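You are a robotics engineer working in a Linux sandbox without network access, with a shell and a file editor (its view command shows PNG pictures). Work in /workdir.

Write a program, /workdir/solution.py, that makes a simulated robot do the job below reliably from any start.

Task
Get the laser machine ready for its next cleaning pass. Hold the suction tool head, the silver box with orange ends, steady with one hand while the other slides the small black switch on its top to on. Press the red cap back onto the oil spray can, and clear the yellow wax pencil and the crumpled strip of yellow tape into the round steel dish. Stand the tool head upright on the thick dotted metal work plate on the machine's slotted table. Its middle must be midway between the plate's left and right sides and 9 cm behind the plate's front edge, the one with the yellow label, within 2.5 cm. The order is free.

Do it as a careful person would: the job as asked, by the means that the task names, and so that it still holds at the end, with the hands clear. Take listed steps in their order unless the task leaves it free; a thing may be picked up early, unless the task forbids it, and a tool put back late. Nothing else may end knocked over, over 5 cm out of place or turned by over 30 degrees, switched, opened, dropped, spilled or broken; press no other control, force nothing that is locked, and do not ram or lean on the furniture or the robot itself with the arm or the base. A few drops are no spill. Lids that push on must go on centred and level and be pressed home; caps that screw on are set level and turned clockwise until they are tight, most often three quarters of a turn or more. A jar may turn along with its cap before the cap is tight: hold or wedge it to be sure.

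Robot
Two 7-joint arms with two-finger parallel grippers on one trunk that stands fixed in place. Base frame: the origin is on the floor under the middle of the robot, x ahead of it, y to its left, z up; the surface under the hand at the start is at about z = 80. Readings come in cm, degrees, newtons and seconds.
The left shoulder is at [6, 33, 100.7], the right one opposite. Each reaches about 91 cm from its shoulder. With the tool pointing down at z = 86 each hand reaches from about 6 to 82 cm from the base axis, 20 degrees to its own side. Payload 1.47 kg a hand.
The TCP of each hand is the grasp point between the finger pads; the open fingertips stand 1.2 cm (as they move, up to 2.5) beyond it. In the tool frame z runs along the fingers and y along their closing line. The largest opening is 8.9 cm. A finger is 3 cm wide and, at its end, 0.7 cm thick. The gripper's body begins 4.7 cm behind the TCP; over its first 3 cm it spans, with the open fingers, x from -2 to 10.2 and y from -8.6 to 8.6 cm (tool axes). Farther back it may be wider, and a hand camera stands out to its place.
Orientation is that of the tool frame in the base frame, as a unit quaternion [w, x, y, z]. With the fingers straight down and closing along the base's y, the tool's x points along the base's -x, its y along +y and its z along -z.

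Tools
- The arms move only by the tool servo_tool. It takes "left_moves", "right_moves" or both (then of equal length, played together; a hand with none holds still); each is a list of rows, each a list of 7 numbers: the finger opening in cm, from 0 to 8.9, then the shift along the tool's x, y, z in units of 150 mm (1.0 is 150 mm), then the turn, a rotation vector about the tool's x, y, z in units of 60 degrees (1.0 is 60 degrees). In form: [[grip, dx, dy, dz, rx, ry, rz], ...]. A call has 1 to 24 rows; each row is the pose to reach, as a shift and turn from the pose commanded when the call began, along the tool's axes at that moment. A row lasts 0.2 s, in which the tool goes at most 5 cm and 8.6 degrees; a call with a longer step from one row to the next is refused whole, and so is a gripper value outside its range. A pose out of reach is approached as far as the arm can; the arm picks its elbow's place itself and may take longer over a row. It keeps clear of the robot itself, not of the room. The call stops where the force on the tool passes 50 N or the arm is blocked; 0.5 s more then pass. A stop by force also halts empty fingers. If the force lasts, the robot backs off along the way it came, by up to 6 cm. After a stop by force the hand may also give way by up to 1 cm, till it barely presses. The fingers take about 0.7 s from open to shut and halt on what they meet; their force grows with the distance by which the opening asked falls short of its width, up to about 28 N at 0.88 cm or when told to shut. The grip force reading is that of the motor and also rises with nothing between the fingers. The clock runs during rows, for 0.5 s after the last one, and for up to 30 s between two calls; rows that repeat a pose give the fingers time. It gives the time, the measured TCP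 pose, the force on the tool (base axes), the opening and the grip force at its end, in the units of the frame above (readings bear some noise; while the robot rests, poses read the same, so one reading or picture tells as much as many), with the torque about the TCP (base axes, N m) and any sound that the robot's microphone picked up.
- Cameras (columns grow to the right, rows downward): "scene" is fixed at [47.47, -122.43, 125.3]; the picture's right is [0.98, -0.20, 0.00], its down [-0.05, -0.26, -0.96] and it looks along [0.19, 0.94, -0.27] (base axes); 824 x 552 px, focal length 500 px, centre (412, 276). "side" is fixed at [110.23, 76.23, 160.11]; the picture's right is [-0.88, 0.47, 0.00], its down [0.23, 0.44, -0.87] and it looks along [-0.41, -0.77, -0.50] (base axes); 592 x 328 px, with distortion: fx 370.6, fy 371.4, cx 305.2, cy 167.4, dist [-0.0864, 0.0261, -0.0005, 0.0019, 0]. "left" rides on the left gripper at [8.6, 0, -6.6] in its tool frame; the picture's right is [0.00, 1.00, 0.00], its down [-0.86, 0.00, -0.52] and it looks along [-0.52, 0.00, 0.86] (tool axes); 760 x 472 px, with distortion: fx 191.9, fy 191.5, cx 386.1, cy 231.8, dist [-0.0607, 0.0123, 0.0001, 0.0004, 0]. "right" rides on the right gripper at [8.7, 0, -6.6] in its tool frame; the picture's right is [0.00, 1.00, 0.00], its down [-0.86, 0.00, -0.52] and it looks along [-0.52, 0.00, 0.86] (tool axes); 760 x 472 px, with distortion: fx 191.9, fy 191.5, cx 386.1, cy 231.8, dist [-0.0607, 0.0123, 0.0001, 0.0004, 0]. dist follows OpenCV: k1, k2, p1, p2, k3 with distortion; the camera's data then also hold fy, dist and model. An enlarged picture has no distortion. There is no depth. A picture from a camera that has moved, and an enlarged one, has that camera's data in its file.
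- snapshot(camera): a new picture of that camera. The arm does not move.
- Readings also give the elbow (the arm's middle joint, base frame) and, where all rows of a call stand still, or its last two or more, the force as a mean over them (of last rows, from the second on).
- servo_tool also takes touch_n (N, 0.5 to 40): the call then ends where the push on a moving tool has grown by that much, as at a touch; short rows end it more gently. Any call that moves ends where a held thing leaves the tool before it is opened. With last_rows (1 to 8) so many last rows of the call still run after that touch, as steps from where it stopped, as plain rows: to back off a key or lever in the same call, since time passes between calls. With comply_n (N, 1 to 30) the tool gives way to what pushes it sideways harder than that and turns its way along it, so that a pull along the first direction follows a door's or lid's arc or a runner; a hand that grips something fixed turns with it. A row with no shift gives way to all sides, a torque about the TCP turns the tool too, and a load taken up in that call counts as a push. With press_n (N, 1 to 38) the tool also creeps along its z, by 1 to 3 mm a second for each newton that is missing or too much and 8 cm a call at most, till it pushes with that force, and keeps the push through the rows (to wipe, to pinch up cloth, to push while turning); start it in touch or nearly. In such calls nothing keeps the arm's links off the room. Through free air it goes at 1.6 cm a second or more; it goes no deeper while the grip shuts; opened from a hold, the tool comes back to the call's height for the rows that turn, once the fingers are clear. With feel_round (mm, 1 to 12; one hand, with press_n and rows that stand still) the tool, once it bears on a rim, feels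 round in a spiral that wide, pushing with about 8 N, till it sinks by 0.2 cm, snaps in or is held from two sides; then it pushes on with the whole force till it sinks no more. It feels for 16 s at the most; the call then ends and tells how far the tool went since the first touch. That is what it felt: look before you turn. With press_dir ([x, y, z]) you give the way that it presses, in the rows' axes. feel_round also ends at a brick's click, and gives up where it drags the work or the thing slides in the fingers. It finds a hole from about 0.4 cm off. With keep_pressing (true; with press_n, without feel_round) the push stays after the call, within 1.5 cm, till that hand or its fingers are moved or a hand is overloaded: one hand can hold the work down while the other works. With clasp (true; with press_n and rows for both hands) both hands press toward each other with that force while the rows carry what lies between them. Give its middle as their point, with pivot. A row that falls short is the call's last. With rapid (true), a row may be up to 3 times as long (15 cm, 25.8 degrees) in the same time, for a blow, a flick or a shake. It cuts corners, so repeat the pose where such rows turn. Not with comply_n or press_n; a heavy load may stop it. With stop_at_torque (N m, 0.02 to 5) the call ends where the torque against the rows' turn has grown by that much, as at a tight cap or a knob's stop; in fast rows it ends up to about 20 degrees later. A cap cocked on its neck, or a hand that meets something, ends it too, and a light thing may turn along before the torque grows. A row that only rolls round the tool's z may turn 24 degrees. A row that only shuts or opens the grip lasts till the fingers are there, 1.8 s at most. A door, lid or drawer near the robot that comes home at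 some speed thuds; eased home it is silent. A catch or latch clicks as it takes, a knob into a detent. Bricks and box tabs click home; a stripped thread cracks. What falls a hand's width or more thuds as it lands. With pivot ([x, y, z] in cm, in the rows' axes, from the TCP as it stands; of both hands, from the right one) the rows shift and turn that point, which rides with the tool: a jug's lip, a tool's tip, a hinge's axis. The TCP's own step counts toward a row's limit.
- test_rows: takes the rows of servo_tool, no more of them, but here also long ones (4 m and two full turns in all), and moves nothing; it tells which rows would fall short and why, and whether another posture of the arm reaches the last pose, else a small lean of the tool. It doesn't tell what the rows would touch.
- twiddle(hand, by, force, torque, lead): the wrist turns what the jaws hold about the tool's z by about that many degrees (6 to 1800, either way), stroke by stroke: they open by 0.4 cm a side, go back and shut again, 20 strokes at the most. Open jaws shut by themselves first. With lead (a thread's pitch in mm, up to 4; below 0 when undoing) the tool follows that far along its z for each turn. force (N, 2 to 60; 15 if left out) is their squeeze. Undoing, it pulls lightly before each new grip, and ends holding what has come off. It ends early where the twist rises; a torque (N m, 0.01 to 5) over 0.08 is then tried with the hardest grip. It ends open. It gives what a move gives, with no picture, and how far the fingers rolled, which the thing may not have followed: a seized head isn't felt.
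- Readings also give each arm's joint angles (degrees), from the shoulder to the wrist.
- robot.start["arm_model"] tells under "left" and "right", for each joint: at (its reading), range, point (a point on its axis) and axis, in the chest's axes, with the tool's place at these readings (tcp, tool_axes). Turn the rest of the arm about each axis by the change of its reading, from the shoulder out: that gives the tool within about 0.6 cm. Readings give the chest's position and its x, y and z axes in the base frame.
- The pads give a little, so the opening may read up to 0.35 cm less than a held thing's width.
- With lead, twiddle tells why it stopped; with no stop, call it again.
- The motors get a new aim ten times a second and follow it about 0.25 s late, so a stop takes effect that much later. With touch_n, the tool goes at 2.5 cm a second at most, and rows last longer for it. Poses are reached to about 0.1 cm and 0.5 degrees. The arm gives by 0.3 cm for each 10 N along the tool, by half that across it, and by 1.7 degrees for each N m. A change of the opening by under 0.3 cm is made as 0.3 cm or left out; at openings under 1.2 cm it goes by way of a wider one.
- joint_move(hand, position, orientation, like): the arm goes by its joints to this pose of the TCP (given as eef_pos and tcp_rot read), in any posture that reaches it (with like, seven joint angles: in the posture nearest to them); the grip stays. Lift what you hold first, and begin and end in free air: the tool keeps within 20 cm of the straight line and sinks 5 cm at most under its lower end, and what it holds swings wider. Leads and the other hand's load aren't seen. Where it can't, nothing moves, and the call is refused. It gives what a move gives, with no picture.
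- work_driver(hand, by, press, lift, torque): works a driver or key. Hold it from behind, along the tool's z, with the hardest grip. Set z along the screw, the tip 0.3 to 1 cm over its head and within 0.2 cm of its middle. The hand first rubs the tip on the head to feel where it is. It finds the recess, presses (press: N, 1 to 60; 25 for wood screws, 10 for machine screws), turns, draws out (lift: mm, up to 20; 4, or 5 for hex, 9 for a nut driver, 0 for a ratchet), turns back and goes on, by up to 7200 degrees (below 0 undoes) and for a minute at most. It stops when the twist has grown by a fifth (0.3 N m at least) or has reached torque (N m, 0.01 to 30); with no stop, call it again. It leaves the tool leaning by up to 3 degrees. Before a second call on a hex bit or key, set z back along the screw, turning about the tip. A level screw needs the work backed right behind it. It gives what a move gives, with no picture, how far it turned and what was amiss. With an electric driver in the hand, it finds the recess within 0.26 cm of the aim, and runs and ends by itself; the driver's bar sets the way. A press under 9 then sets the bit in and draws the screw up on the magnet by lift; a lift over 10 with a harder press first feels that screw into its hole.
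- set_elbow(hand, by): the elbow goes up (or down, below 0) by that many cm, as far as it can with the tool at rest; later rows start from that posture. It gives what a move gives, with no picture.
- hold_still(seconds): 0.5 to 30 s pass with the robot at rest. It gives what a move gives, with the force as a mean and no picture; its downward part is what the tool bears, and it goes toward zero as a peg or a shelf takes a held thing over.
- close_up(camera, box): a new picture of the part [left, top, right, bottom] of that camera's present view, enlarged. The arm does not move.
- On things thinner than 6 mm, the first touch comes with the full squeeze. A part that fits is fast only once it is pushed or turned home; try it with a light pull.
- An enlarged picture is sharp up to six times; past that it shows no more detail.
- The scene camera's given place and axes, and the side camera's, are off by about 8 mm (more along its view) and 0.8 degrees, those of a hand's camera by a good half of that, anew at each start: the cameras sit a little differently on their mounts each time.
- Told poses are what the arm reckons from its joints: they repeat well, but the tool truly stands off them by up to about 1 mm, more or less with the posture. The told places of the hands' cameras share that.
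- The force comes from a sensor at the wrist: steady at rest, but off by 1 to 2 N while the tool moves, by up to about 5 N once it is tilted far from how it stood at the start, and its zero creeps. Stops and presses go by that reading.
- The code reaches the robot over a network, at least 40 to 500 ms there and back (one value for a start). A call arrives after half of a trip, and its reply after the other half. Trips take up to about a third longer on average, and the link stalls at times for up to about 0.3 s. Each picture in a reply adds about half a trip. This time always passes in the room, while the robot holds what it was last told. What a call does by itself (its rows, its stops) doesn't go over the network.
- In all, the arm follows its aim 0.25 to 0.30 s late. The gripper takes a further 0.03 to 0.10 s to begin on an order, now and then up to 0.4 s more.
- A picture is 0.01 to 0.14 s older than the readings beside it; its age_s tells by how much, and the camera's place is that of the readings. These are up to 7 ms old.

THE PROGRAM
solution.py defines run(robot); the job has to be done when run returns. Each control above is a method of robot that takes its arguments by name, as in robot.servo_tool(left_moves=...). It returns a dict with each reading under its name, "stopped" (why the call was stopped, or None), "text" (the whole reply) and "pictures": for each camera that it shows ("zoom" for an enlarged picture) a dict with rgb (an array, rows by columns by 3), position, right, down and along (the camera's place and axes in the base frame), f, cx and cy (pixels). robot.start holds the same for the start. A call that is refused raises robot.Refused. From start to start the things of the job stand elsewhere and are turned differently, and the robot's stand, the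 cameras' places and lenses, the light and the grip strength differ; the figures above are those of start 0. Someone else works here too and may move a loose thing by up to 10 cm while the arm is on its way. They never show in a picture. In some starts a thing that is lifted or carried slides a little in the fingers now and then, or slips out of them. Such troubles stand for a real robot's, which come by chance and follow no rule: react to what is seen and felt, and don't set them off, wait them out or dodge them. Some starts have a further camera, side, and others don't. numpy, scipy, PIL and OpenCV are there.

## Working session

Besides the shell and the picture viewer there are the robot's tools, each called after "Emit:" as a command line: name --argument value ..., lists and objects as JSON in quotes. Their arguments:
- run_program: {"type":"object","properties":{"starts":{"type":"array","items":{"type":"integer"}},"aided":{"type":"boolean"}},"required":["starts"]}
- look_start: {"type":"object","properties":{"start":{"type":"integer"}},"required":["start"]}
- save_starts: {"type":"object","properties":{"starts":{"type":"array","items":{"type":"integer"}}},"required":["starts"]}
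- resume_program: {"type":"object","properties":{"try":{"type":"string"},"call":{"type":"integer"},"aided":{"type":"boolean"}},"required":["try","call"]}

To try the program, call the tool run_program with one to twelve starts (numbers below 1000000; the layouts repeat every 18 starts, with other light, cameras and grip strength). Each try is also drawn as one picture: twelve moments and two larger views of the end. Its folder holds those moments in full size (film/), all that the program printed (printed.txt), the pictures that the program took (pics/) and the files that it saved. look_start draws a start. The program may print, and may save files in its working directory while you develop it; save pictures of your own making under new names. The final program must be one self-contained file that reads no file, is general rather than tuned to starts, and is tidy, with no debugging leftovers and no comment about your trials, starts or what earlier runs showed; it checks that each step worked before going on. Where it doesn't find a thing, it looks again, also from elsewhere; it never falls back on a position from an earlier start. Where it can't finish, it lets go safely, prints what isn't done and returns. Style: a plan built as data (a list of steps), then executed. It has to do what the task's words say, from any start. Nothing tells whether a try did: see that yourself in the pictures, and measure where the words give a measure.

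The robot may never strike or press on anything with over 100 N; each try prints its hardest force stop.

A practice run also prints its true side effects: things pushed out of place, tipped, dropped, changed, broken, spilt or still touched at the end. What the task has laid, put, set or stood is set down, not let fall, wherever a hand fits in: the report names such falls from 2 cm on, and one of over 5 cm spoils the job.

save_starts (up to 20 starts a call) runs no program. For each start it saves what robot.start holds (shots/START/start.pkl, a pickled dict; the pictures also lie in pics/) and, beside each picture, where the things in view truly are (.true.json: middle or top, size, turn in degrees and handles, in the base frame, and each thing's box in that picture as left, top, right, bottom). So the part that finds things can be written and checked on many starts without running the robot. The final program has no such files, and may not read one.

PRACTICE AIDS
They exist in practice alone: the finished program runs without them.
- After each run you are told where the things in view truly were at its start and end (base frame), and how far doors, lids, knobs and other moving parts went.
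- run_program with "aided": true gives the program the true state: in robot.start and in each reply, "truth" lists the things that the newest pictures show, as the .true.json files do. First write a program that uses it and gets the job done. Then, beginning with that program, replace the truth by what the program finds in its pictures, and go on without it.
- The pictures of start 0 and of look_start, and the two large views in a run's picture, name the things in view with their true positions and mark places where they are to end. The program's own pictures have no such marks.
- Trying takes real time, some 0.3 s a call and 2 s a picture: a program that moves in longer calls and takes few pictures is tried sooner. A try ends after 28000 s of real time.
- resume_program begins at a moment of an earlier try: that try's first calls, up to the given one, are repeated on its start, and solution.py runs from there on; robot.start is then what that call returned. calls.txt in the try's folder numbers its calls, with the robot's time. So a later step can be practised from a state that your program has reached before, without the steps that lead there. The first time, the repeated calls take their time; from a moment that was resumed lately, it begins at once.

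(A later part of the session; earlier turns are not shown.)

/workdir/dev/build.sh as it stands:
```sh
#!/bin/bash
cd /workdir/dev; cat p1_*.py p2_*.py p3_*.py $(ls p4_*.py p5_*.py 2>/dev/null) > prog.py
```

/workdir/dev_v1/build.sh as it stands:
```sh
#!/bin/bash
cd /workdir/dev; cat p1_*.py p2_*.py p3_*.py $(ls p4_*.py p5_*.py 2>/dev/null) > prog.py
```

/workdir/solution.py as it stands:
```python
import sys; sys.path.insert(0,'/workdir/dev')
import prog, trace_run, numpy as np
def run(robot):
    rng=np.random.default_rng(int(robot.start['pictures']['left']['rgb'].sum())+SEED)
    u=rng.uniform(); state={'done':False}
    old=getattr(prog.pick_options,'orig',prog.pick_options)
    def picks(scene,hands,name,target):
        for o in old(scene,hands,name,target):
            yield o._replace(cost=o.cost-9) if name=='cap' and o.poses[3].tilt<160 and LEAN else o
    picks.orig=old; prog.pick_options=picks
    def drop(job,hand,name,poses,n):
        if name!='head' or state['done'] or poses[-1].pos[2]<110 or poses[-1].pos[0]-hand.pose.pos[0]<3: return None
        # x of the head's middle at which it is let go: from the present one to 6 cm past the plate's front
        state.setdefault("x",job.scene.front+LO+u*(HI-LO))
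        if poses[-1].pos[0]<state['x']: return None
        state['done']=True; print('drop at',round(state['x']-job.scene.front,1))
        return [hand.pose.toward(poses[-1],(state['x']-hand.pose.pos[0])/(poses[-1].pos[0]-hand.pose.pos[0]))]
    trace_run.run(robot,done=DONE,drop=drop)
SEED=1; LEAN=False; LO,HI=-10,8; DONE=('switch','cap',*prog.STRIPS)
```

Emit:
run_program --starts '[0,1,2,5,7,8,10,11]' --aided true

```text
start 0: the program ran to its end; ended at 912 s after 396 calls; force stops 0; side effects: tool head tipped; tool head was dropped, not set down; suction tool head was let fall 14 cm into its place; picture: runs/029_start0/film.png
truly, at the start (base frame, cm): suction tool head middle [54.4, -26.8, 89.7], turned -90.0 degrees; tool head switch middle [54.2, -34.6, 92.8], slid to 0.0 (shut 0.0, open 0.9); penetrating oil can middle [48.9, 21.1, 88.1], turned 148.0 degrees; wax pencil middle [29.7, -37.8, 80.4], turned 118.0 degrees; steel parts dish middle [28.0, -4.2, 82.1], turned -8.0 degrees; crumpled tape middle [36.1, -50.3, 80.2], turned 176.0 degrees; metal work plate middle [103.6, -28.2, 92.0], turned -90.0 degrees
truly, at the end (base frame, cm): suction tool head middle [74.3, -12.7, 91.2], turned 73.0 degrees; tool head switch middle [74.9, -9.6, 99.0], slid to -0.0 (shut 0.0, open 0.9); penetrating oil can middle [48.9, 21.1, 88.1], turned 148.0 degrees; wax pencil middle [29.7, -37.8, 80.4], turned 118.0 degrees; steel parts dish middle [28.0, -4.2, 82.1], turned -8.0 degrees; crumpled tape middle [36.1, -50.3, 80.2], turned 176.0 degrees; metal work plate middle [103.6, -28.2, 92.0], turned -90.0 degrees; start key middle [52.8, 55.0, 88.1], slid to -0.0 (shut 0.0, open 0.4); stop key middle [52.8, 48.5, 88.1],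 slid to -0.0 (shut 0.0, open 0.4); head left key middle [57.4, 56.4, 88.1], slid to -0.0 (shut 0.0, open 0.4)
truly, parts that move: tool head switch slides from 0 (shut) to 9 (open) mm: 0 at the start, 0 to 0 on the way, -0 at the end; load key slides from 0 (shut) to 4 (open) mm: -0 at the start, -0 to -0 on the way, -0 at the end; chuck turn key slides from 0 (shut) to 4 (open) mm: -0 at the start, -0 to -0 on the way, -0 at the end; head up key slides from 0 (shut) to 4 (open) mm: -0 at the start, -0 to -0 on the way, -0 at the end; park key slides from 0 (shut) to 4 (open) mm: -0 at the start, -0 to -0 on the way, -0 at the end; power dial turns from 0 (shut) to 120 (open) degrees: 60 at the start, 60 to 60 on the way, 60 at the end; head down key slides from 0 (shut) to 4 (open) mm: -0 at the start, -0 to -0 on the way, -0 at the end; emergency stop slides from 0 (shut) to 7 (open) mm: 0 at the start, 0 to 0 on the way, 0 at the end
drop at -8.2
Trying to stand the tool head on the work plate: test drop
Trying to stand the tool head on the work plate: the hand met something on its way to the head
Trying to stand the tool head on the work plate: the hand met something on its way to the head
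Trying to stand the tool head on the work plate: no hand has a free way to the head
Trying to stand the tool head on the work plate: no hand has a free way to the head
Trying to stand the tool head on the work plate: no hand has a free way to the head
Trying to stand the tool head on the work plate: the hand met something on its way to the head
Trying to stand the tool head on the work plate: the hand met something on its way to the head
Trying to stand the tool head on the work plate: no hand has a free way to the head
Trying to stand the tool head on the work plate: no hand has a free way to the head
Trying to stand the tool head on the work plate: no hand has a free way to the head
Trying to stand the tool head on the work plate: no hand has a free way to the head
Trying to stand the tool head on the work plate: no hand has a free way to the head
Trying to stand the tool head on the work plate: no hand has a free way to the head
Trying to stand the tool head on the work plate: no hand has a free way to the head
Trying to stand the tool head on the work plate: no hand has a free way to the head
Not done: stand the tool head on the work plate

start 1: the program ran to its end; ended at 1046 s after 459 calls; force stops 0; side effects: tool head tipped; picture: runs/029_start1/film.png
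truly, at the start (base frame, cm): suction tool head middle [49.4, -16.5, 89.7], turned -90.0 degrees; tool head switch middle [49.2, -24.3, 92.8], slid to 0.0 (shut 0.0, open 0.9); penetrating oil can middle [36.2, 28.0, 88.1], turned -139.0 degrees; wax pencil middle [36.6, -29.4, 80.4], turned -99.0 degrees; steel parts dish middle [31.8, -7.9, 82.1], turned 115.0 degrees; crumpled tape middle [42.8, -55.2, 80.2], turned 62.0 degrees; metal work plate middle [103.6, -23.2, 92.0], turned -90.0 degrees; lid middle [32.0, 18.3, 82.3], turned -90.0 degrees; sooty test piece middle [56.5, 3.3, 80.4], turned -102.0 degrees
truly, at the end (base frame, cm): suction tool head middle [95.0, -25.3, 97.3], turned -92.0 degrees; tool head switch middle [97.6, -33.2, 98.2], slid to 0.0 (shut 0.0, open 0.9); penetrating oil can middle [36.2, 28.0, 88.1], turned -139.0 degrees; wax pencil middle [36.6, -29.4, 80.4], turned -99.0 degrees; steel parts dish middle [31.8, -7.9, 82.1], turned 115.0 degrees; crumpled tape middle [42.8, -55.2, 80.2], turned 62.0 degrees; metal work plate middle [103.6, -23.2, 92.0], turned -90.0 degrees; start key middle [52.8, 60.0, 88.1], slid to -0.0 (shut 0.0, open 0.4); stop key middle [52.8, 53.5, 88.1], slid to -0.0 (shut 0.0, open 0.4); park key middle [52.8, 43.5, 88.1], slid to -0.0 (shut 0.0, open 0.4); head right key middle [57.4, 57.1, 88.1], slid to -0.0 (shut 0.0, open 0.4); head left key middle [57.4, 61.4, 88.1], slid to -0.0 (shut 0.0, open 0.4)
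truly, parts that move: tool head switch slides from 0 (shut) to 9 (open) mm: 0 at the start, 0 to 0 on the way, 0 at the end; load key slides from 0 (shut) to 4 (open) mm: -0 at the start, -0 to -0 on the way, -0 at the end; chuck turn key slides from 0 (shut) to 4 (open) mm: -0 at the start, -0 to -0 on the way, -0 at the end; head up key slides from 0 (shut) to 4 (open) mm: -0 at the start, -0 to -0 on the way, -0 at the end; power dial turns from 0 (shut) to 120 (open) degrees: 60 at the start, 60 to 60 on the way, 60 at the end; park key slides from 0 (shut) to 4 (open) mm: -0 at the start, -0 to -0 on the way, -0 at the end; head down key slides from 0 (shut) to 4 (open) mm: -0 at the start, -0 to -0 on the way, -0 at the end; emergency stop slides from 0 (shut) to 7 (open) mm: 0 at the start, 0 to 0 on the way, 0 at the end
drop at 3.9
Trying to stand the tool head on the work plate: test drop
Trying to stand the tool head on the work plate: no hand has a free way to the head
Trying to stand the tool head on the work plate: no hand has a free way to the head
Trying to stand the tool head on the work plate: no hand has a free way to the head
Trying to stand the tool head on the work plate: no hand has a free way to the head
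Trying to stand the tool head on the work plate: no hand has a free way to the head
Trying to stand the tool head on the work plate: no hand has a free way to the head
Trying to stand the tool head on the work plate: no hand has a free way to the head
Trying to stand the tool head on the work plate: no hand has a free way to the head
Trying to stand the tool head on the work plate: no hand has a free way to the head
Trying to stand the tool head on the work plate: no hand has a free way to the head
Trying to stand the tool head on the work plate: no hand has a free way to the head
Trying to stand the tool head on the work plate: no hand has a free way to the head
Trying to stand the tool head on the work plate: no hand has a free way to the head
Trying to stand the tool head on the work plate: no hand has a free way to the head
Trying to stand the tool head on the work plate: no hand has a free way to the head
Not done: stand the tool head on the work plate

start 2: the program ran to its end; ended at 234 s after 136 calls; force stops 0; side effects: none; picture: runs/029_start2/film.png
truly, at the start (base frame, cm): suction tool head middle [55.0, -6.9, 89.7], turned -90.0 degrees; tool head switch middle [54.7, -14.7, 92.8], slid to 0.0 (shut 0.0, open 0.9); penetrating oil can middle [42.0, 22.4, 88.1], turned -178.0 degrees; wax pencil middle [38.8, -7.9, 80.4], turned 89.0 degrees; steel parts dish middle [32.7, 7.7, 82.1], turned 24.0 degrees; crumpled tape middle [26.9, -39.1, 80.2], turned 42.0 degrees; metal work plate middle [103.6, -28.2, 92.0], turned -90.0 degrees; load key middle [52.8, 32.0, 88.1], slid to -0.0 (shut 0.0, open 0.4); lid middle [32.0, 27.5, 82.3], turned -90.0 degrees
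truly, at the end (base frame, cm): suction tool head middle [90.1, -31.2, 103.5], turned -92.0 degrees; tool head switch middle [89.5, -38.9, 106.6], slid to 0.0 (shut 0.0, open 0.9); penetrating oil can middle [42.0, 22.4, 88.1], turned -178.0 degrees; wax pencil middle [38.8, -7.9, 80.4], turned 89.0 degrees; steel parts dish middle [32.7, 7.7, 82.1], turned 24.0 degrees; crumpled tape middle [26.9, -39.1, 80.2], turned 42.0 degrees; metal work plate middle [103.6, -28.2, 92.0], turned -90.0 degrees; start key middle [52.8, 55.0, 88.1], slid to -0.0 (shut 0.0, open 0.4); stop key middle [52.8, 48.5, 88.1], slid to -0.0 (shut 0.0, open 0.4); lid middle [32.0, 27.5, 82.3], turned -90.0 degrees; head left key middle [57.4, 56.4, 88.1], slid to -0.0 (shut 0.0, open 0.4)
truly, parts that move: tool head switch slides from 0 (shut) to 9 (open) mm: 0 at the start, 0 to 0 on the way, 0 at the end; load key slides from 0 (shut) to 4 (open) mm: -0 at the start, -0 to -0 on the way, -0 at the end; chuck turn key slides from 0 (shut) to 4 (open) mm: -0 at the start, -0 to -0 on the way, -0 at the end; head up key slides from 0 (shut) to 4 (open) mm: -0 at the start, -0 to -0 on the way, -0 at the end; park key slides from 0 (shut) to 4 (open) mm: -0 at the start, -0 to -0 on the way, -0 at the end; power dial turns from 0 (shut) to 120 (open) degrees: 60 at the start, 60 to 60 on the way, 60 at the end; head down key slides from 0 (shut) to 4 (open) mm: -0 at the start, -0 to -0 on the way, -0 at the end; emergency stop slides from 0 (shut) to 7 (open) mm: 0 at the start, 0 to 0 on the way, 0 at the end
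drop at 7.1
Trying to stand the tool head on the work plate: test drop
All done.

start 5: the program ran to its end; ended at 769 s after 395 calls; force stops 0; side effects: none; picture: runs/029_start5/film.png
truly, at the start (base frame, cm): suction tool head middle [60.5, -41.4, 89.7], turned -90.0 degrees; tool head switch middle [60.3, -49.2, 92.8], slid to 0.0 (shut 0.0, open 0.9); penetrating oil can middle [38.9, 18.1, 88.1], turned 50.0 degrees; wax pencil middle [17.6, -26.9, 80.4], turned -179.0 degrees; steel parts dish middle [33.3, -8.0, 82.1], turned -97.0 degrees; crumpled tape middle [42.7, -40.0, 80.2], turned 33.0 degrees; metal work plate middle [98.6, -28.2, 92.0], turned -90.0 degrees; lid middle [27.0, 17.2, 82.3], turned -90.0 degrees; sooty test piece middle [51.5, 2.2, 80.4], turned -102.0 degrees; chuck key middle [52.8, -67.5, 80.7], turned -65.0 degrees; rusty test piece middle [55.0, 10.2, 80.4], turned -82.0 degrees
truly, at the end (base frame, cm): suction tool head middle [72.3, -19.1, 91.4], turned -88.0 degrees; tool head switch middle [73.5, -25.9, 96.1], slid to -0.0 (shut 0.0, open 0.9); penetrating oil can middle [38.9, 18.1, 88.1], turned 50.0 degrees; wax pencil middle [17.6, -26.9, 80.4], turned -179.0 degrees; steel parts dish middle [33.3, -8.0, 82.1], turned -97.0 degrees; crumpled tape middle [42.7, -40.0, 80.2], turned 33.0 degrees; metal work plate middle [98.6, -28.2, 92.0], turned -90.0 degrees; start key middle [47.8, 55.0, 88.1], slid to -0.0 (shut 0.0, open 0.4); stop key middle [47.8, 48.5, 88.1], slid to -0.0 (shut 0.0, open 0.4); head left key middle [52.4, 56.4, 88.1], slid to -0.0 (shut 0.0, open 0.4); head right key middle [52.4, 52.1, 88.1], slid to -0.0 (shut 0.0, open 0.4); park key middle [47.8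, 38.5, 88.1], slid to -0.0 (shut 0.0, open 0.4); table out key middle [52.4, 47.8, 88.1], slid to -0.0 (shut 0.0, open 0.4); table in key middle [52.4, 43.5, 88.1], slid to -0.0 (shut 0.0, open 0.4); head down key middle [52.4, 39.2, 88.1], slid to -0.0 (shut 0.0, open 0.4)
truly, parts that move: tool head switch slides from 0 (shut) to 9 (open) mm: 0 at the start, 0 to 0 on the way, -0 at the end; load key slides from 0 (shut) to 4 (open) mm: -0 at the start, -0 to -0 on the way, -0 at the end; chuck turn key slides from 0 (shut) to 4 (open) mm: -0 at the start, -0 to -0 on the way, -0 at the end; head up key slides from 0 (shut) to 4 (open) mm: -0 at the start, -0 to -0 on the way, -0 at the end; power dial turns from 0 (shut) to 120 (open) degrees: 60 at the start, 60 to 60 on the way, 60 at the end; park key slides from 0 (shut) to 4 (open) mm: -0 at the start, -0 to -0 on the way, -0 at the end; emergency stop slides from 0 (shut) to 7 (open) mm: 0 at the start, 0 to 0 on the way, 0 at the end; head down key slides from 0 (shut) to 4 (open) mm: -0 at the start, -0 to -0 on the way, -0 at the end
Trying to stand the tool head on the work plate: the right hand did not arrive: stopped in row 5 (right hand): the held thing left the tool; the commanded pose is now the measured one
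drop at -6.2
Trying to stand the tool head on the work plate: the right hand did not arrive: stopped in row 4 (right hand): the held thing left the tool; the commanded pose is now the measured one
Trying to stand the tool head on the work plate: no hand has a free way to the head
Trying to stand the tool head on the work plate: the right hand did not arrive: stopped in row 12 (right hand): the held thing left the tool; the commanded pose is now the measured one
Trying to stand the tool head on the work plate: the fingers did not close on the head
Trying to stand the tool head on the work plate: the fingers did not close on the head
Trying to stand the tool head on the work plate: the fingers did not close on the head
Trying to stand the tool head on the work plate: the fingers did not close on the head
Trying to stand the tool head on the work plate: the fingers did not close on the head
Trying to stand the tool head on the work plate: the fingers did not close on the head
Trying to stand the tool head on the work plate: the fingers did not close on the head
Trying to stand the tool head on the work plate: the fingers did not close on the head
Trying to stand the tool head on the work plate: the fingers did not close on the head
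Trying to stand the tool head on the work plate: the fingers did not close on the head
Trying to stand the tool head on the work plate: the fingers did not close on the head
Trying to stand the tool head on the work plate: the fingers did not close on the head
Not done: stand the tool head on the work plate

start 7: the program ran to its end; ended at 874 s after 389 calls; force stops 0; side effects: tool head tipped; tool head was dropped, not set down; suction tool head was let fall 5 cm into its place; picture: runs/029_start7/film.png
truly, at the start (base frame, cm): suction tool head middle [53.9, -21.0, 89.7], turned -90.0 degrees; tool head switch middle [53.7, -28.8, 92.8], slid to 0.0 (shut 0.0, open 0.9); penetrating oil can middle [20.0, 31.6, 88.1], turned -121.0 degrees; wax pencil middle [18.3, -12.4, 80.4], turned -178.0 degrees; steel parts dish middle [35.3, 4.0, 82.1], turned 136.0 degrees; crumpled tape middle [25.0, -32.7, 80.2], turned -74.0 degrees; metal work plate middle [98.6, -13.2, 92.0], turned -90.0 degrees; lid middle [27.0, 22.3, 82.3], turned -90.0 degrees; sooty test piece middle [51.5, 7.3, 80.4], turned -102.0 degrees
truly, at the end (base frame, cm): suction tool head middle [66.9, -5.1, 87.7], turned -101.0 degrees; tool head switch middle [67.4, -13.1, 90.1], slid to 0.0 (shut 0.0, open 0.9); penetrating oil can middle [20.0, 31.6, 88.1], turned -121.0 degrees; wax pencil middle [18.3, -12.4, 80.4], turned -178.0 degrees; steel parts dish middle [35.3, 4.0, 82.1], turned 136.0 degrees; crumpled tape middle [25.0, -32.7, 80.2], turned -74.0 degrees; metal work plate middle [98.6, -13.2, 92.0], turned -90.0 degrees; park key middle [47.8, 53.5, 88.1], slid to -0.0 (shut 0.0, open 0.4); stop key middle [47.8, 63.5, 88.1], slid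 to -0.0 (shut 0.0, open 0.4); load key middle [47.8, 47.0, 88.1], slid to -0.0 (shut 0.0, open 0.4); start key middle [47.8, 70.0, 88.1], slid to -0.0 (shut 0.0, open 0.4); table in key middle [52.4, 58.5, 88.1], slid to -0.0 (shut 0.0, open 0.4); head down key middle [52.4, 54.2, 88.1], slid to -0.0 (shut 0.0, open 0.4); table out key middle [52.4, 62.8, 88.1], slid to -0.0 (shut 0.0, open 0.4); head up key middle [52.4, 49.9, 88.1], slid to -0.0 (shut 0.0, open 0.4); head right key middle [52.4, 67.1, 88.1], slid to -0.0 (shut 0.0, open 0.4)
truly, parts that move: tool head switch slides from 0 (shut) to 9 (open) mm: 0 at the start, 0 to 0 on the way, 0 at the end; chuck turn key slides from 0 (shut) to 4 (open) mm: -0 at the start, -0 to -0 on the way, -0 at the end; load key slides from 0 (shut) to 4 (open) mm: -0 at the start, -0 to -0 on the way, -0 at the end; power dial turns from 0 (shut) to 120 (open) degrees: 60 at the start, 60 to 60 on the way, 60 at the end; head up key slides from 0 (shut) to 4 (open) mm: -0 at the start, -0 to -0 on the way, -0 at the end; emergency stop slides from 0 (shut) to 7 (open) mm: 0 at the start, 0 to 0 on the way, 0 at the end; park key slides from 0 (shut) to 4 (open) mm: -0 at the start, -0 to -0 on the way, -0 at the end; head down key slides from 0 (shut) to 4 (open) mm: -0 at the start, -0 to -0 on the way, -0 at the end
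drop at -1.6
Trying to stand the tool head on the work plate: test drop
Trying to stand the tool head on the work plate: the fingers did not close on the head
Trying to stand the tool head on the work plate: the fingers did not close on the head
Trying to stand the tool head on the work plate: the fingers did not close on the head
Trying to stand the tool head on the work plate: the fingers did not close on the head
Trying to stand the tool head on the work plate: the fingers did not close on the head
Trying to stand the tool head on the work plate: the head has moved
Trying to stand the tool head on the work plate: the left hand did not arrive: stopped in row 1 (left hand): the held thing left the tool; the commanded pose is now the measured one
Trying to stand the tool head on the work plate: no hand has a free way to the head
Trying to stand the tool head on the work plate: no hand has a free way to the head
Trying to stand the tool head on the work plate: no hand has a free way to the head
Trying to stand the tool head on the work plate: no hand has a free way to the head
Trying to stand the tool head on the work plate: no hand has a free way to the head
Trying to stand the tool head on the work plate: no hand has a free way to the head
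Trying to stand the tool head on the work plate: no hand has a free way to the head
Trying to stand the tool head on the work plate: no hand has a free way to the head
Not done: stand the tool head on the work plate

start 8: the program ran to its end; ended at 616 s after 310 calls; force stops 0; side effects: none; picture: runs/029_start8/film.png
truly, at the start (base frame, cm): suction tool head middle [55.3, -2.9, 89.7], turned -90.0 degrees; tool head switch middle [55.0, -10.7, 92.8], slid to 0.0 (shut 0.0, open 0.9); penetrating oil can middle [28.8, 47.7, 88.1], turned -37.0 degrees; wax pencil middle [24.2, -1.6, 80.4], turned 179.0 degrees; steel parts dish middle [29.2, 18.6, 82.1], turned 4.0 degrees; crumpled tape middle [37.3, -40.5, 80.2], turned -64.0 degrees; metal work plate middle [98.7, -3.2, 92.0], turned -90.0 degrees
truly, at the end (base frame, cm): suction tool head middle [84.7, -6.1, 103.5], turned -90.0 degrees; tool head switch middle [84.4, -13.9, 106.6], slid to 0.0 (shut 0.0, open 0.9); penetrating oil can middle [28.8, 47.7, 88.1], turned -37.0 degrees; wax pencil middle [24.2, -1.6, 80.4], turned 179.0 degrees; steel parts dish middle [29.2, 18.6, 82.1], turned 4.0 degrees; crumpled tape middle [37.3, -40.5, 80.2], turned -64.0 degrees; metal work plate middle [98.6, -3.2, 92.0], turned -90.0 degrees; load key middle [47.8, 57.0, 88.1], slid to -0.0 (shut 0.0, open 0.4); park key middle [47.8, 63.5, 88.1], slid to -0.0 (shut 0.0, open 0.4); lid middle [27.0, 36.0, 82.3], turned -90.0 degrees; stop key middle [47.8, 73.5, 88.1], slid to -0.0 (shut 0.0, open 0.4); head up key middle [52.4, 59.9, 88.1], slid to -0.0 (shut 0.0, open 0.4); chuck turn key middle [52.4, 55.6, 88.1], slid to -0.0 (shut 0.0, open 0.4); head down key middle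 [52.4, 64.2, 88.1], slid to -0.0 (shut 0.0, open 0.4); table in key middle [52.4, 68.5, 88.1], slid to -0.0 (shut 0.0, open 0.4); start key middle [47.8, 80.0, 88.1], slid to -0.0 (shut 0.0, open 0.4)
truly, parts that move: tool head switch slides from 0 (shut) to 9 (open) mm: 0 at the start, 0 to 0 on the way, 0 at the end; chuck turn key slides from 0 (shut) to 4 (open) mm: -0 at the start, -0 to -0 on the way, -0 at the end; emergency stop slides from 0 (shut) to 7 (open) mm: 0 at the start, 0 to 0 on the way, 0 at the end; load key slides from 0 (shut) to 4 (open) mm: -0 at the start, -0 to -0 on the way, -0 at the end; head up key slides from 0 (shut) to 4 (open) mm: -0 at the start, -0 to -0 on the way, -0 at the end; park key slides from 0 (shut) to 4 (open) mm: -0 at the start, -0 to -0 on the way, -0 at the end; power dial turns from 0 (shut) to 120 (open) degrees: 60 at the start, 60 to 60 on the way, 60 at the end; head down key slides from 0 (shut) to 4 (open) mm: -0 at the start, -0 to -0 on the way, -0 at the end
drop at 0.5
Trying to stand the tool head on the work plate: test drop
Trying to stand the tool head on the work plate: the right hand did not arrive: out of reach
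Trying to stand the tool head on the work plate: the right hand did not arrive: out of reach
Trying to stand the tool head on the work plate: the right hand did not arrive: stopped in row 5 (right hand): the held thing left the tool; the commanded pose is now the measured one
Trying to stand the tool head on the work plate: no hand has a free way to the head
All done.

start 10: the program ran to its end; ended at 327 s after 182 calls; force stops 0; side effects: none; picture: runs/029_start10/film.png
truly, at the start (base frame, cm): suction tool head middle [43.8, -15.1, 89.7], turned -90.0 degrees; tool head switch middle [43.5, -22.9, 92.8], slid to 0.0 (shut 0.0, open 0.9); penetrating oil can middle [31.8, 40.9, 88.1], turned 152.0 degrees; wax pencil middle [32.8, -4.7, 80.4], turned 87.0 degrees; steel parts dish middle [29.4, 10.7, 82.1], turned -77.0 degrees; crumpled tape middle [27.7, -22.3, 80.2], turned 51.0 degrees; metal work plate middle [98.7, -13.2, 92.0], turned -90.0 degrees; lid middle [27.0, 28.9, 82.3], turned -90.0 degrees; sooty test piece middle [51.5, 13.9, 80.4], turned -102.0 degrees; load key middle [47.8, 47.0, 88.1], slid to -0.0 (shut 0.0, open 0.4); rusty test piece middle [55.0, 21.9, 80.4], turned -82.0 degrees; chuck turn key middle [52.4, 45.6, 88.1], slid to -0.0 (shut 0.0, open 0.4)
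truly, at the end (base frame, cm): suction tool head middle [85.1, -16.1, 103.5], turned -90.0 degrees; tool head switch middle [84.9, -23.9, 106.6], slid to 0.0 (shut 0.0, open 0.9); penetrating oil can middle [31.8, 40.9, 88.1], turned 152.0 degrees; wax pencil middle [32.8, -4.7, 80.4], turned 87.0 degrees; steel parts dish middle [29.4, 10.7, 82.1], turned -77.0 degrees; crumpled tape middle [27.7, -22.3, 80.2], turned 51.0 degrees; metal work plate middle [98.7, -13.2, 92.0], turned -90.0 degrees; park key middle [47.8, 53.5, 88.1], slid to -0.0 (shut 0.0, open 0.4); stop key middle [47.8, 63.5, 88.1], slid to -0.0 (shut 0.0, open 0.4); load key middle [47.8, 47.0, 88.1], slid to -0.0 (shut 0.0, open 0.4); start key middle [47.8, 70.0, 88.1], slid to -0.0 (shut 0.0, open 0.4); table in key middle [52.4, 58.5, 88.1], slid to -0.0 (shut 0.0, open 0.4); head down key middle [52.4, 54.2, 88.1], slid to -0.0 (shut 0.0, open 0.4); table out key middle [52.4, 62.8, 88.1], slid to -0.0 (shut 0.0, open 0.4); head up key middle [52.4, 49.9, 88.1], slid to -0.0 (shut 0.0, open 0.4); head right key middle [52.4, 67.1, 88.1], slid to -0.0 (shut 0.0, open 0.4)
truly, parts that move: tool head switch slides from 0 (shut) to 9 (open) mm: 0 at the start, 0 to 0 on the way, 0 at the end; load key slides from 0 (shut) to 4 (open) mm: -0 at the start, -0 to -0 on the way, -0 at the end; chuck turn key slides from 0 (shut) to 4 (open) mm: -0 at the start, -0 to -0 on the way, -0 at the end; power dial turns from 0 (shut) to 120 (open) degrees: 60 at the start, 60 to 60 on the way, 60 at the end; head up key slides from 0 (shut) to 4 (open) mm: -0 at the start, -0 to -0 on the way, -0 at the end; emergency stop slides from 0 (shut) to 7 (open) mm: 0 at the start, 0 to 0 on the way, 0 at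 the end; park key slides from 0 (shut) to 4 (open) mm: -0 at the start, -0 to -0 on the way, -0 at the end; head down key slides from 0 (shut) to 4 (open) mm: -0 at the start, -0 to -0 on the way, -0 at the end
drop at 5.3
Trying to stand the tool head on the work plate: test drop
Trying to stand the tool head on the work plate: the head is not where it was
All done.

start 11: the program ran to its end; ended at 386 s after 182 calls; force stops 0; side effects: none; picture: runs/029_start11/film.png
truly, at the start (base frame, cm): suction tool head middle [54.0, -15.2, 89.7], turned -90.0 degrees; tool head switch middle [53.8, -23.0, 92.8], slid to 0.0 (shut 0.0, open 0.9); penetrating oil can middle [34.2, 10.6, 88.1], turned 15.0 degrees; wax pencil middle [28.8, -41.2, 80.4], turned -152.0 degrees; steel parts dish middle [28.5, -4.5, 82.1], turned -67.0 degrees; crumpled tape middle [22.7, -50.8, 80.2], turned 14.0 degrees; metal work plate middle [98.6, -33.2, 92.0], turned -90.0 degrees; lid middle [22.8, 19.0, 82.3], turned -90.0 degrees; sooty test piece middle [47.3, 4.0, 80.4], turned -102.0 degrees; load key middle [47.8, 27.0, 88.1], slid to -0.0 (shut 0.0, open 0.4); rusty test piece middle [50.8, 12.0, 80.4], turned -82.0 degrees; chuck turn key middle [52.4, 25.6, 88.1], slid to -0.0 (shut 0.0, open 0.4); head up key middle [52.4, 29.9, 88.1], slid to -0.0 (shut 0.0, open 0.4); park key middle [47.8, 33.5, 88.1], slid to -0.0 (shut 0.0, open 0.4); power dial middle [57.9, 27.5, 88.3], turned to 60.0 degrees (shut 0.0, open 120.0)
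truly, at the end (base frame, cm): suction tool head middle [85.1, -36.3, 103.5], turned -92.0 degrees; tool head switch middle [84.5, -44.1, 106.6], slid to 0.0 (shut 0.0, open 0.9); penetrating oil can middle [34.2, 10.6, 88.1], turned 15.0 degrees; wax pencil middle [28.8, -41.2, 80.4], turned -152.0 degrees; steel parts dish middle [28.5, -4.5, 82.1], turned -67.0 degrees; crumpled tape middle [22.7, -50.8, 80.2], turned 14.0 degrees; metal work plate middle [98.6, -33.2, 92.0], turned -90.0 degrees; start key middle [47.8, 50.0, 88.1], slid to -0.0 (shut 0.0, open 0.4); stop key middle [47.8, 43.5, 88.1], slid to -0.0 (shut 0.0, open 0.4); head left key middle [52.4, 51.4, 88.1], slid to -0.0 (shut 0.0, open 0.4); head right key middle [52.4, 47.1, 88.1], slid to -0.0 (shut 0.0, open 0.4); table out key middle [52.4, 42.8, 88.1], slid to -0.0 (shut 0.0, open 0.4); park key middle [47.8, 33.5, 88.1], slid to -0.0 (shut 0.0, open 0.4)
truly, parts that move: tool head switch slides from 0 (shut) to 9 (open) mm: 0 at the start, 0 to 0 on the way, 0 at the end; load key slides from 0 (shut) to 4 (open) mm: -0 at the start, -0 to -0 on the way, -0 at the end; chuck turn key slides from 0 (shut) to 4 (open) mm: -0 at the start, -0 to -0 on the way, -0 at the end; head up key slides from 0 (shut) to 4 (open) mm: -0 at the start, -0 to -0 on the way, -0 at the end; park key slides from 0 (shut) to 4 (open) mm: -0 at the start, -0 to -0 on the way, -0 at the end; power dial turns from 0 (shut) to 120 (open) degrees: 60 at the start, 60 to 60 on the way, 60 at the end; head down key slides from 0 (shut) to 4 (open) mm: -0 at the start, -0 to -0 on the way, -0 at the end; emergency stop slides from 0 (shut) to 7 (open) mm: 0 at the start, 0 to 0 on the way, 0 at the end
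drop at -4.1
Trying to stand the tool head on the work plate: test drop
Trying to stand the tool head on the work plate: no hand has a free way to the head
Trying to stand the tool head on the work plate: no hand has a free way to the head
All done.
```

```bash
cd /workdir; cp solution_v022.py solution.py; bash dev/build.sh; wc -l dev/*.py; cat dev/p1_geometry.py
```

```text
    80 dev/base.py
    66 dev/cam.py
     3 dev/ed.py
    11 dev/fake.py
    14 dev/mont.py
   129 dev/p1_geometry.py
   377 dev/p2_vision.py
   233 dev/p3_arms.py
   335 dev/p4_planning.py
   452 dev/p5_job.py
     9 dev/plot.py
    13 dev/probe.py
  1526 dev/prog.py
    18 dev/rv.py
    18 dev/sol_drop.py
     2 dev/sol_trace.py
    74 dev/trace_run.py
     7 dev/truth.py
  3367 total
"""Gets the laser machine ready for its next cleaning pass.

Lengths are in cm and angles in degrees, in the base frame; joint angles are in radians.
"""
from collections import namedtuple
from copy import copy
from functools import cached_property, partial
from itertools import combinations, islice, product

import cv2
import numpy as np
from scipy.optimize import least_squares
from scipy.spatial import cKDTree
from scipy.spatial.transform import Rotation


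class Trouble(Exception):
    """A step did not go as planned."""


# ---------------------------------------------------------------- geometry

UP = np.array([0.0, 0.0, 1.0])


def norm(v):
    return np.linalg.norm(v, axis=-1)


def unit(v):
    return np.asarray(v, float) / np.maximum(norm(v), 1e-9)[..., None]


def wrap(angle, period=360.0):
    return (angle + period / 2) % period - period / 2


def bearing(v):
    return float(np.degrees(np.arctan2(v[1], v[0])))


def about(axis, angle):
    return Rotation.from_euler(axis, angle, degrees=True).as_matrix()


def flat_grid(reach, cell):
    return np.stack(np.meshgrid(*(np.arange(-r, r, cell) for r in reach), [0.0]), -1)[:, :, 0]


class Pose(namedtuple("Pose", "pos axes")):
    """A place and three axes (the columns of a rotation matrix)."""

    def __matmul__(self, other):
        return Pose(self.point(other.pos), self.axes @ other.axes)

    def point(self, local):
        return self.pos + np.asarray(local, float) @ self.axes.T

    def local(self, point):
        return (np.asarray(point, float) - self.pos) @ self.axes

    def inverse(self):
        return Pose(self.local(np.zeros(3)), self.axes.T)

    def shifted(self, by):
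        return Pose(self.pos + by, self.axes)

    def backed(self, by):
        return self.shifted(-by * self.axes[:, 2])

    def at_height(self, z):
        return self.shifted((z - self.pos[2]) * UP)

    def toward(self, other, part):
        turn = Rotation.from_matrix(self.axes.T @ other.axes).as_rotvec()
        return Pose(self.pos + part * (other.pos - self.pos),
                    self.axes @ Rotation.from_rotvec(part * turn).as_matrix())

    def gap(self, other):
        """The distance and the angle to another pose."""
        angle = Rotation.from_matrix(self.axes.T @ other.axes).magnitude()
        return float(norm(other.pos - self.pos)), float(np.degrees(angle))

    @property
    def turn(self):
        return bearing(self.axes[:, 1]) - 90.0

    @property
    def heading(self):
        """Of a tool that leans no more than about its closing line: the side of its camera."""
        return self.turn + 180.0

    @property
    def tilt(self):
        return float(np.degrees(np.arccos(np.clip(self.axes[2, 2], -1, 1))))


def upright(pos, turn=0.0):
    return Pose(np.array(pos, float), about("z", turn))


def tool_pose(pos, heading, lean=0.0):
    """Fingers down, camera on the side of the heading; a lean tips the fingers that way."""
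    axes = about("z", heading) @ about("y", -lean) @ np.diag([1.0, -1.0, -1.0])
    return Pose(np.array(pos, float), axes)


def path_through(poses, step=8.0, turn=25.0):
    """The given poses with evenly spaced ones between them."""
    path = [poses[0]]
    for a, b in zip(poses, poses[1:]):
        n = int(np.ceil(max(*np.divide(a.gap(b), (step, turn)), 1)))
        path += [a.toward(b, k / n) for k in range(1, n + 1)]
    return path


# A column that reaches down from its pose: a rectangle of these half sides, grown by the radius.
Block = namedtuple("Block", "pose half radius depth wall", defaults=[np.inf])


def distance_to_block(points, block):
    local = block.pose.local(points)
    across = norm(np.maximum(np.abs(local[..., :2]) - block.half, 0)) - block.radius
    across = np.maximum(across, -across - block.wall)
    along = np.maximum(local[..., 2], -local[..., 2] - block.depth)
    outside = np.hypot(np.maximum(across, 0), np.maximum(along, 0))
    return outside + np.minimum(np.maximum(across, along), 0)
```

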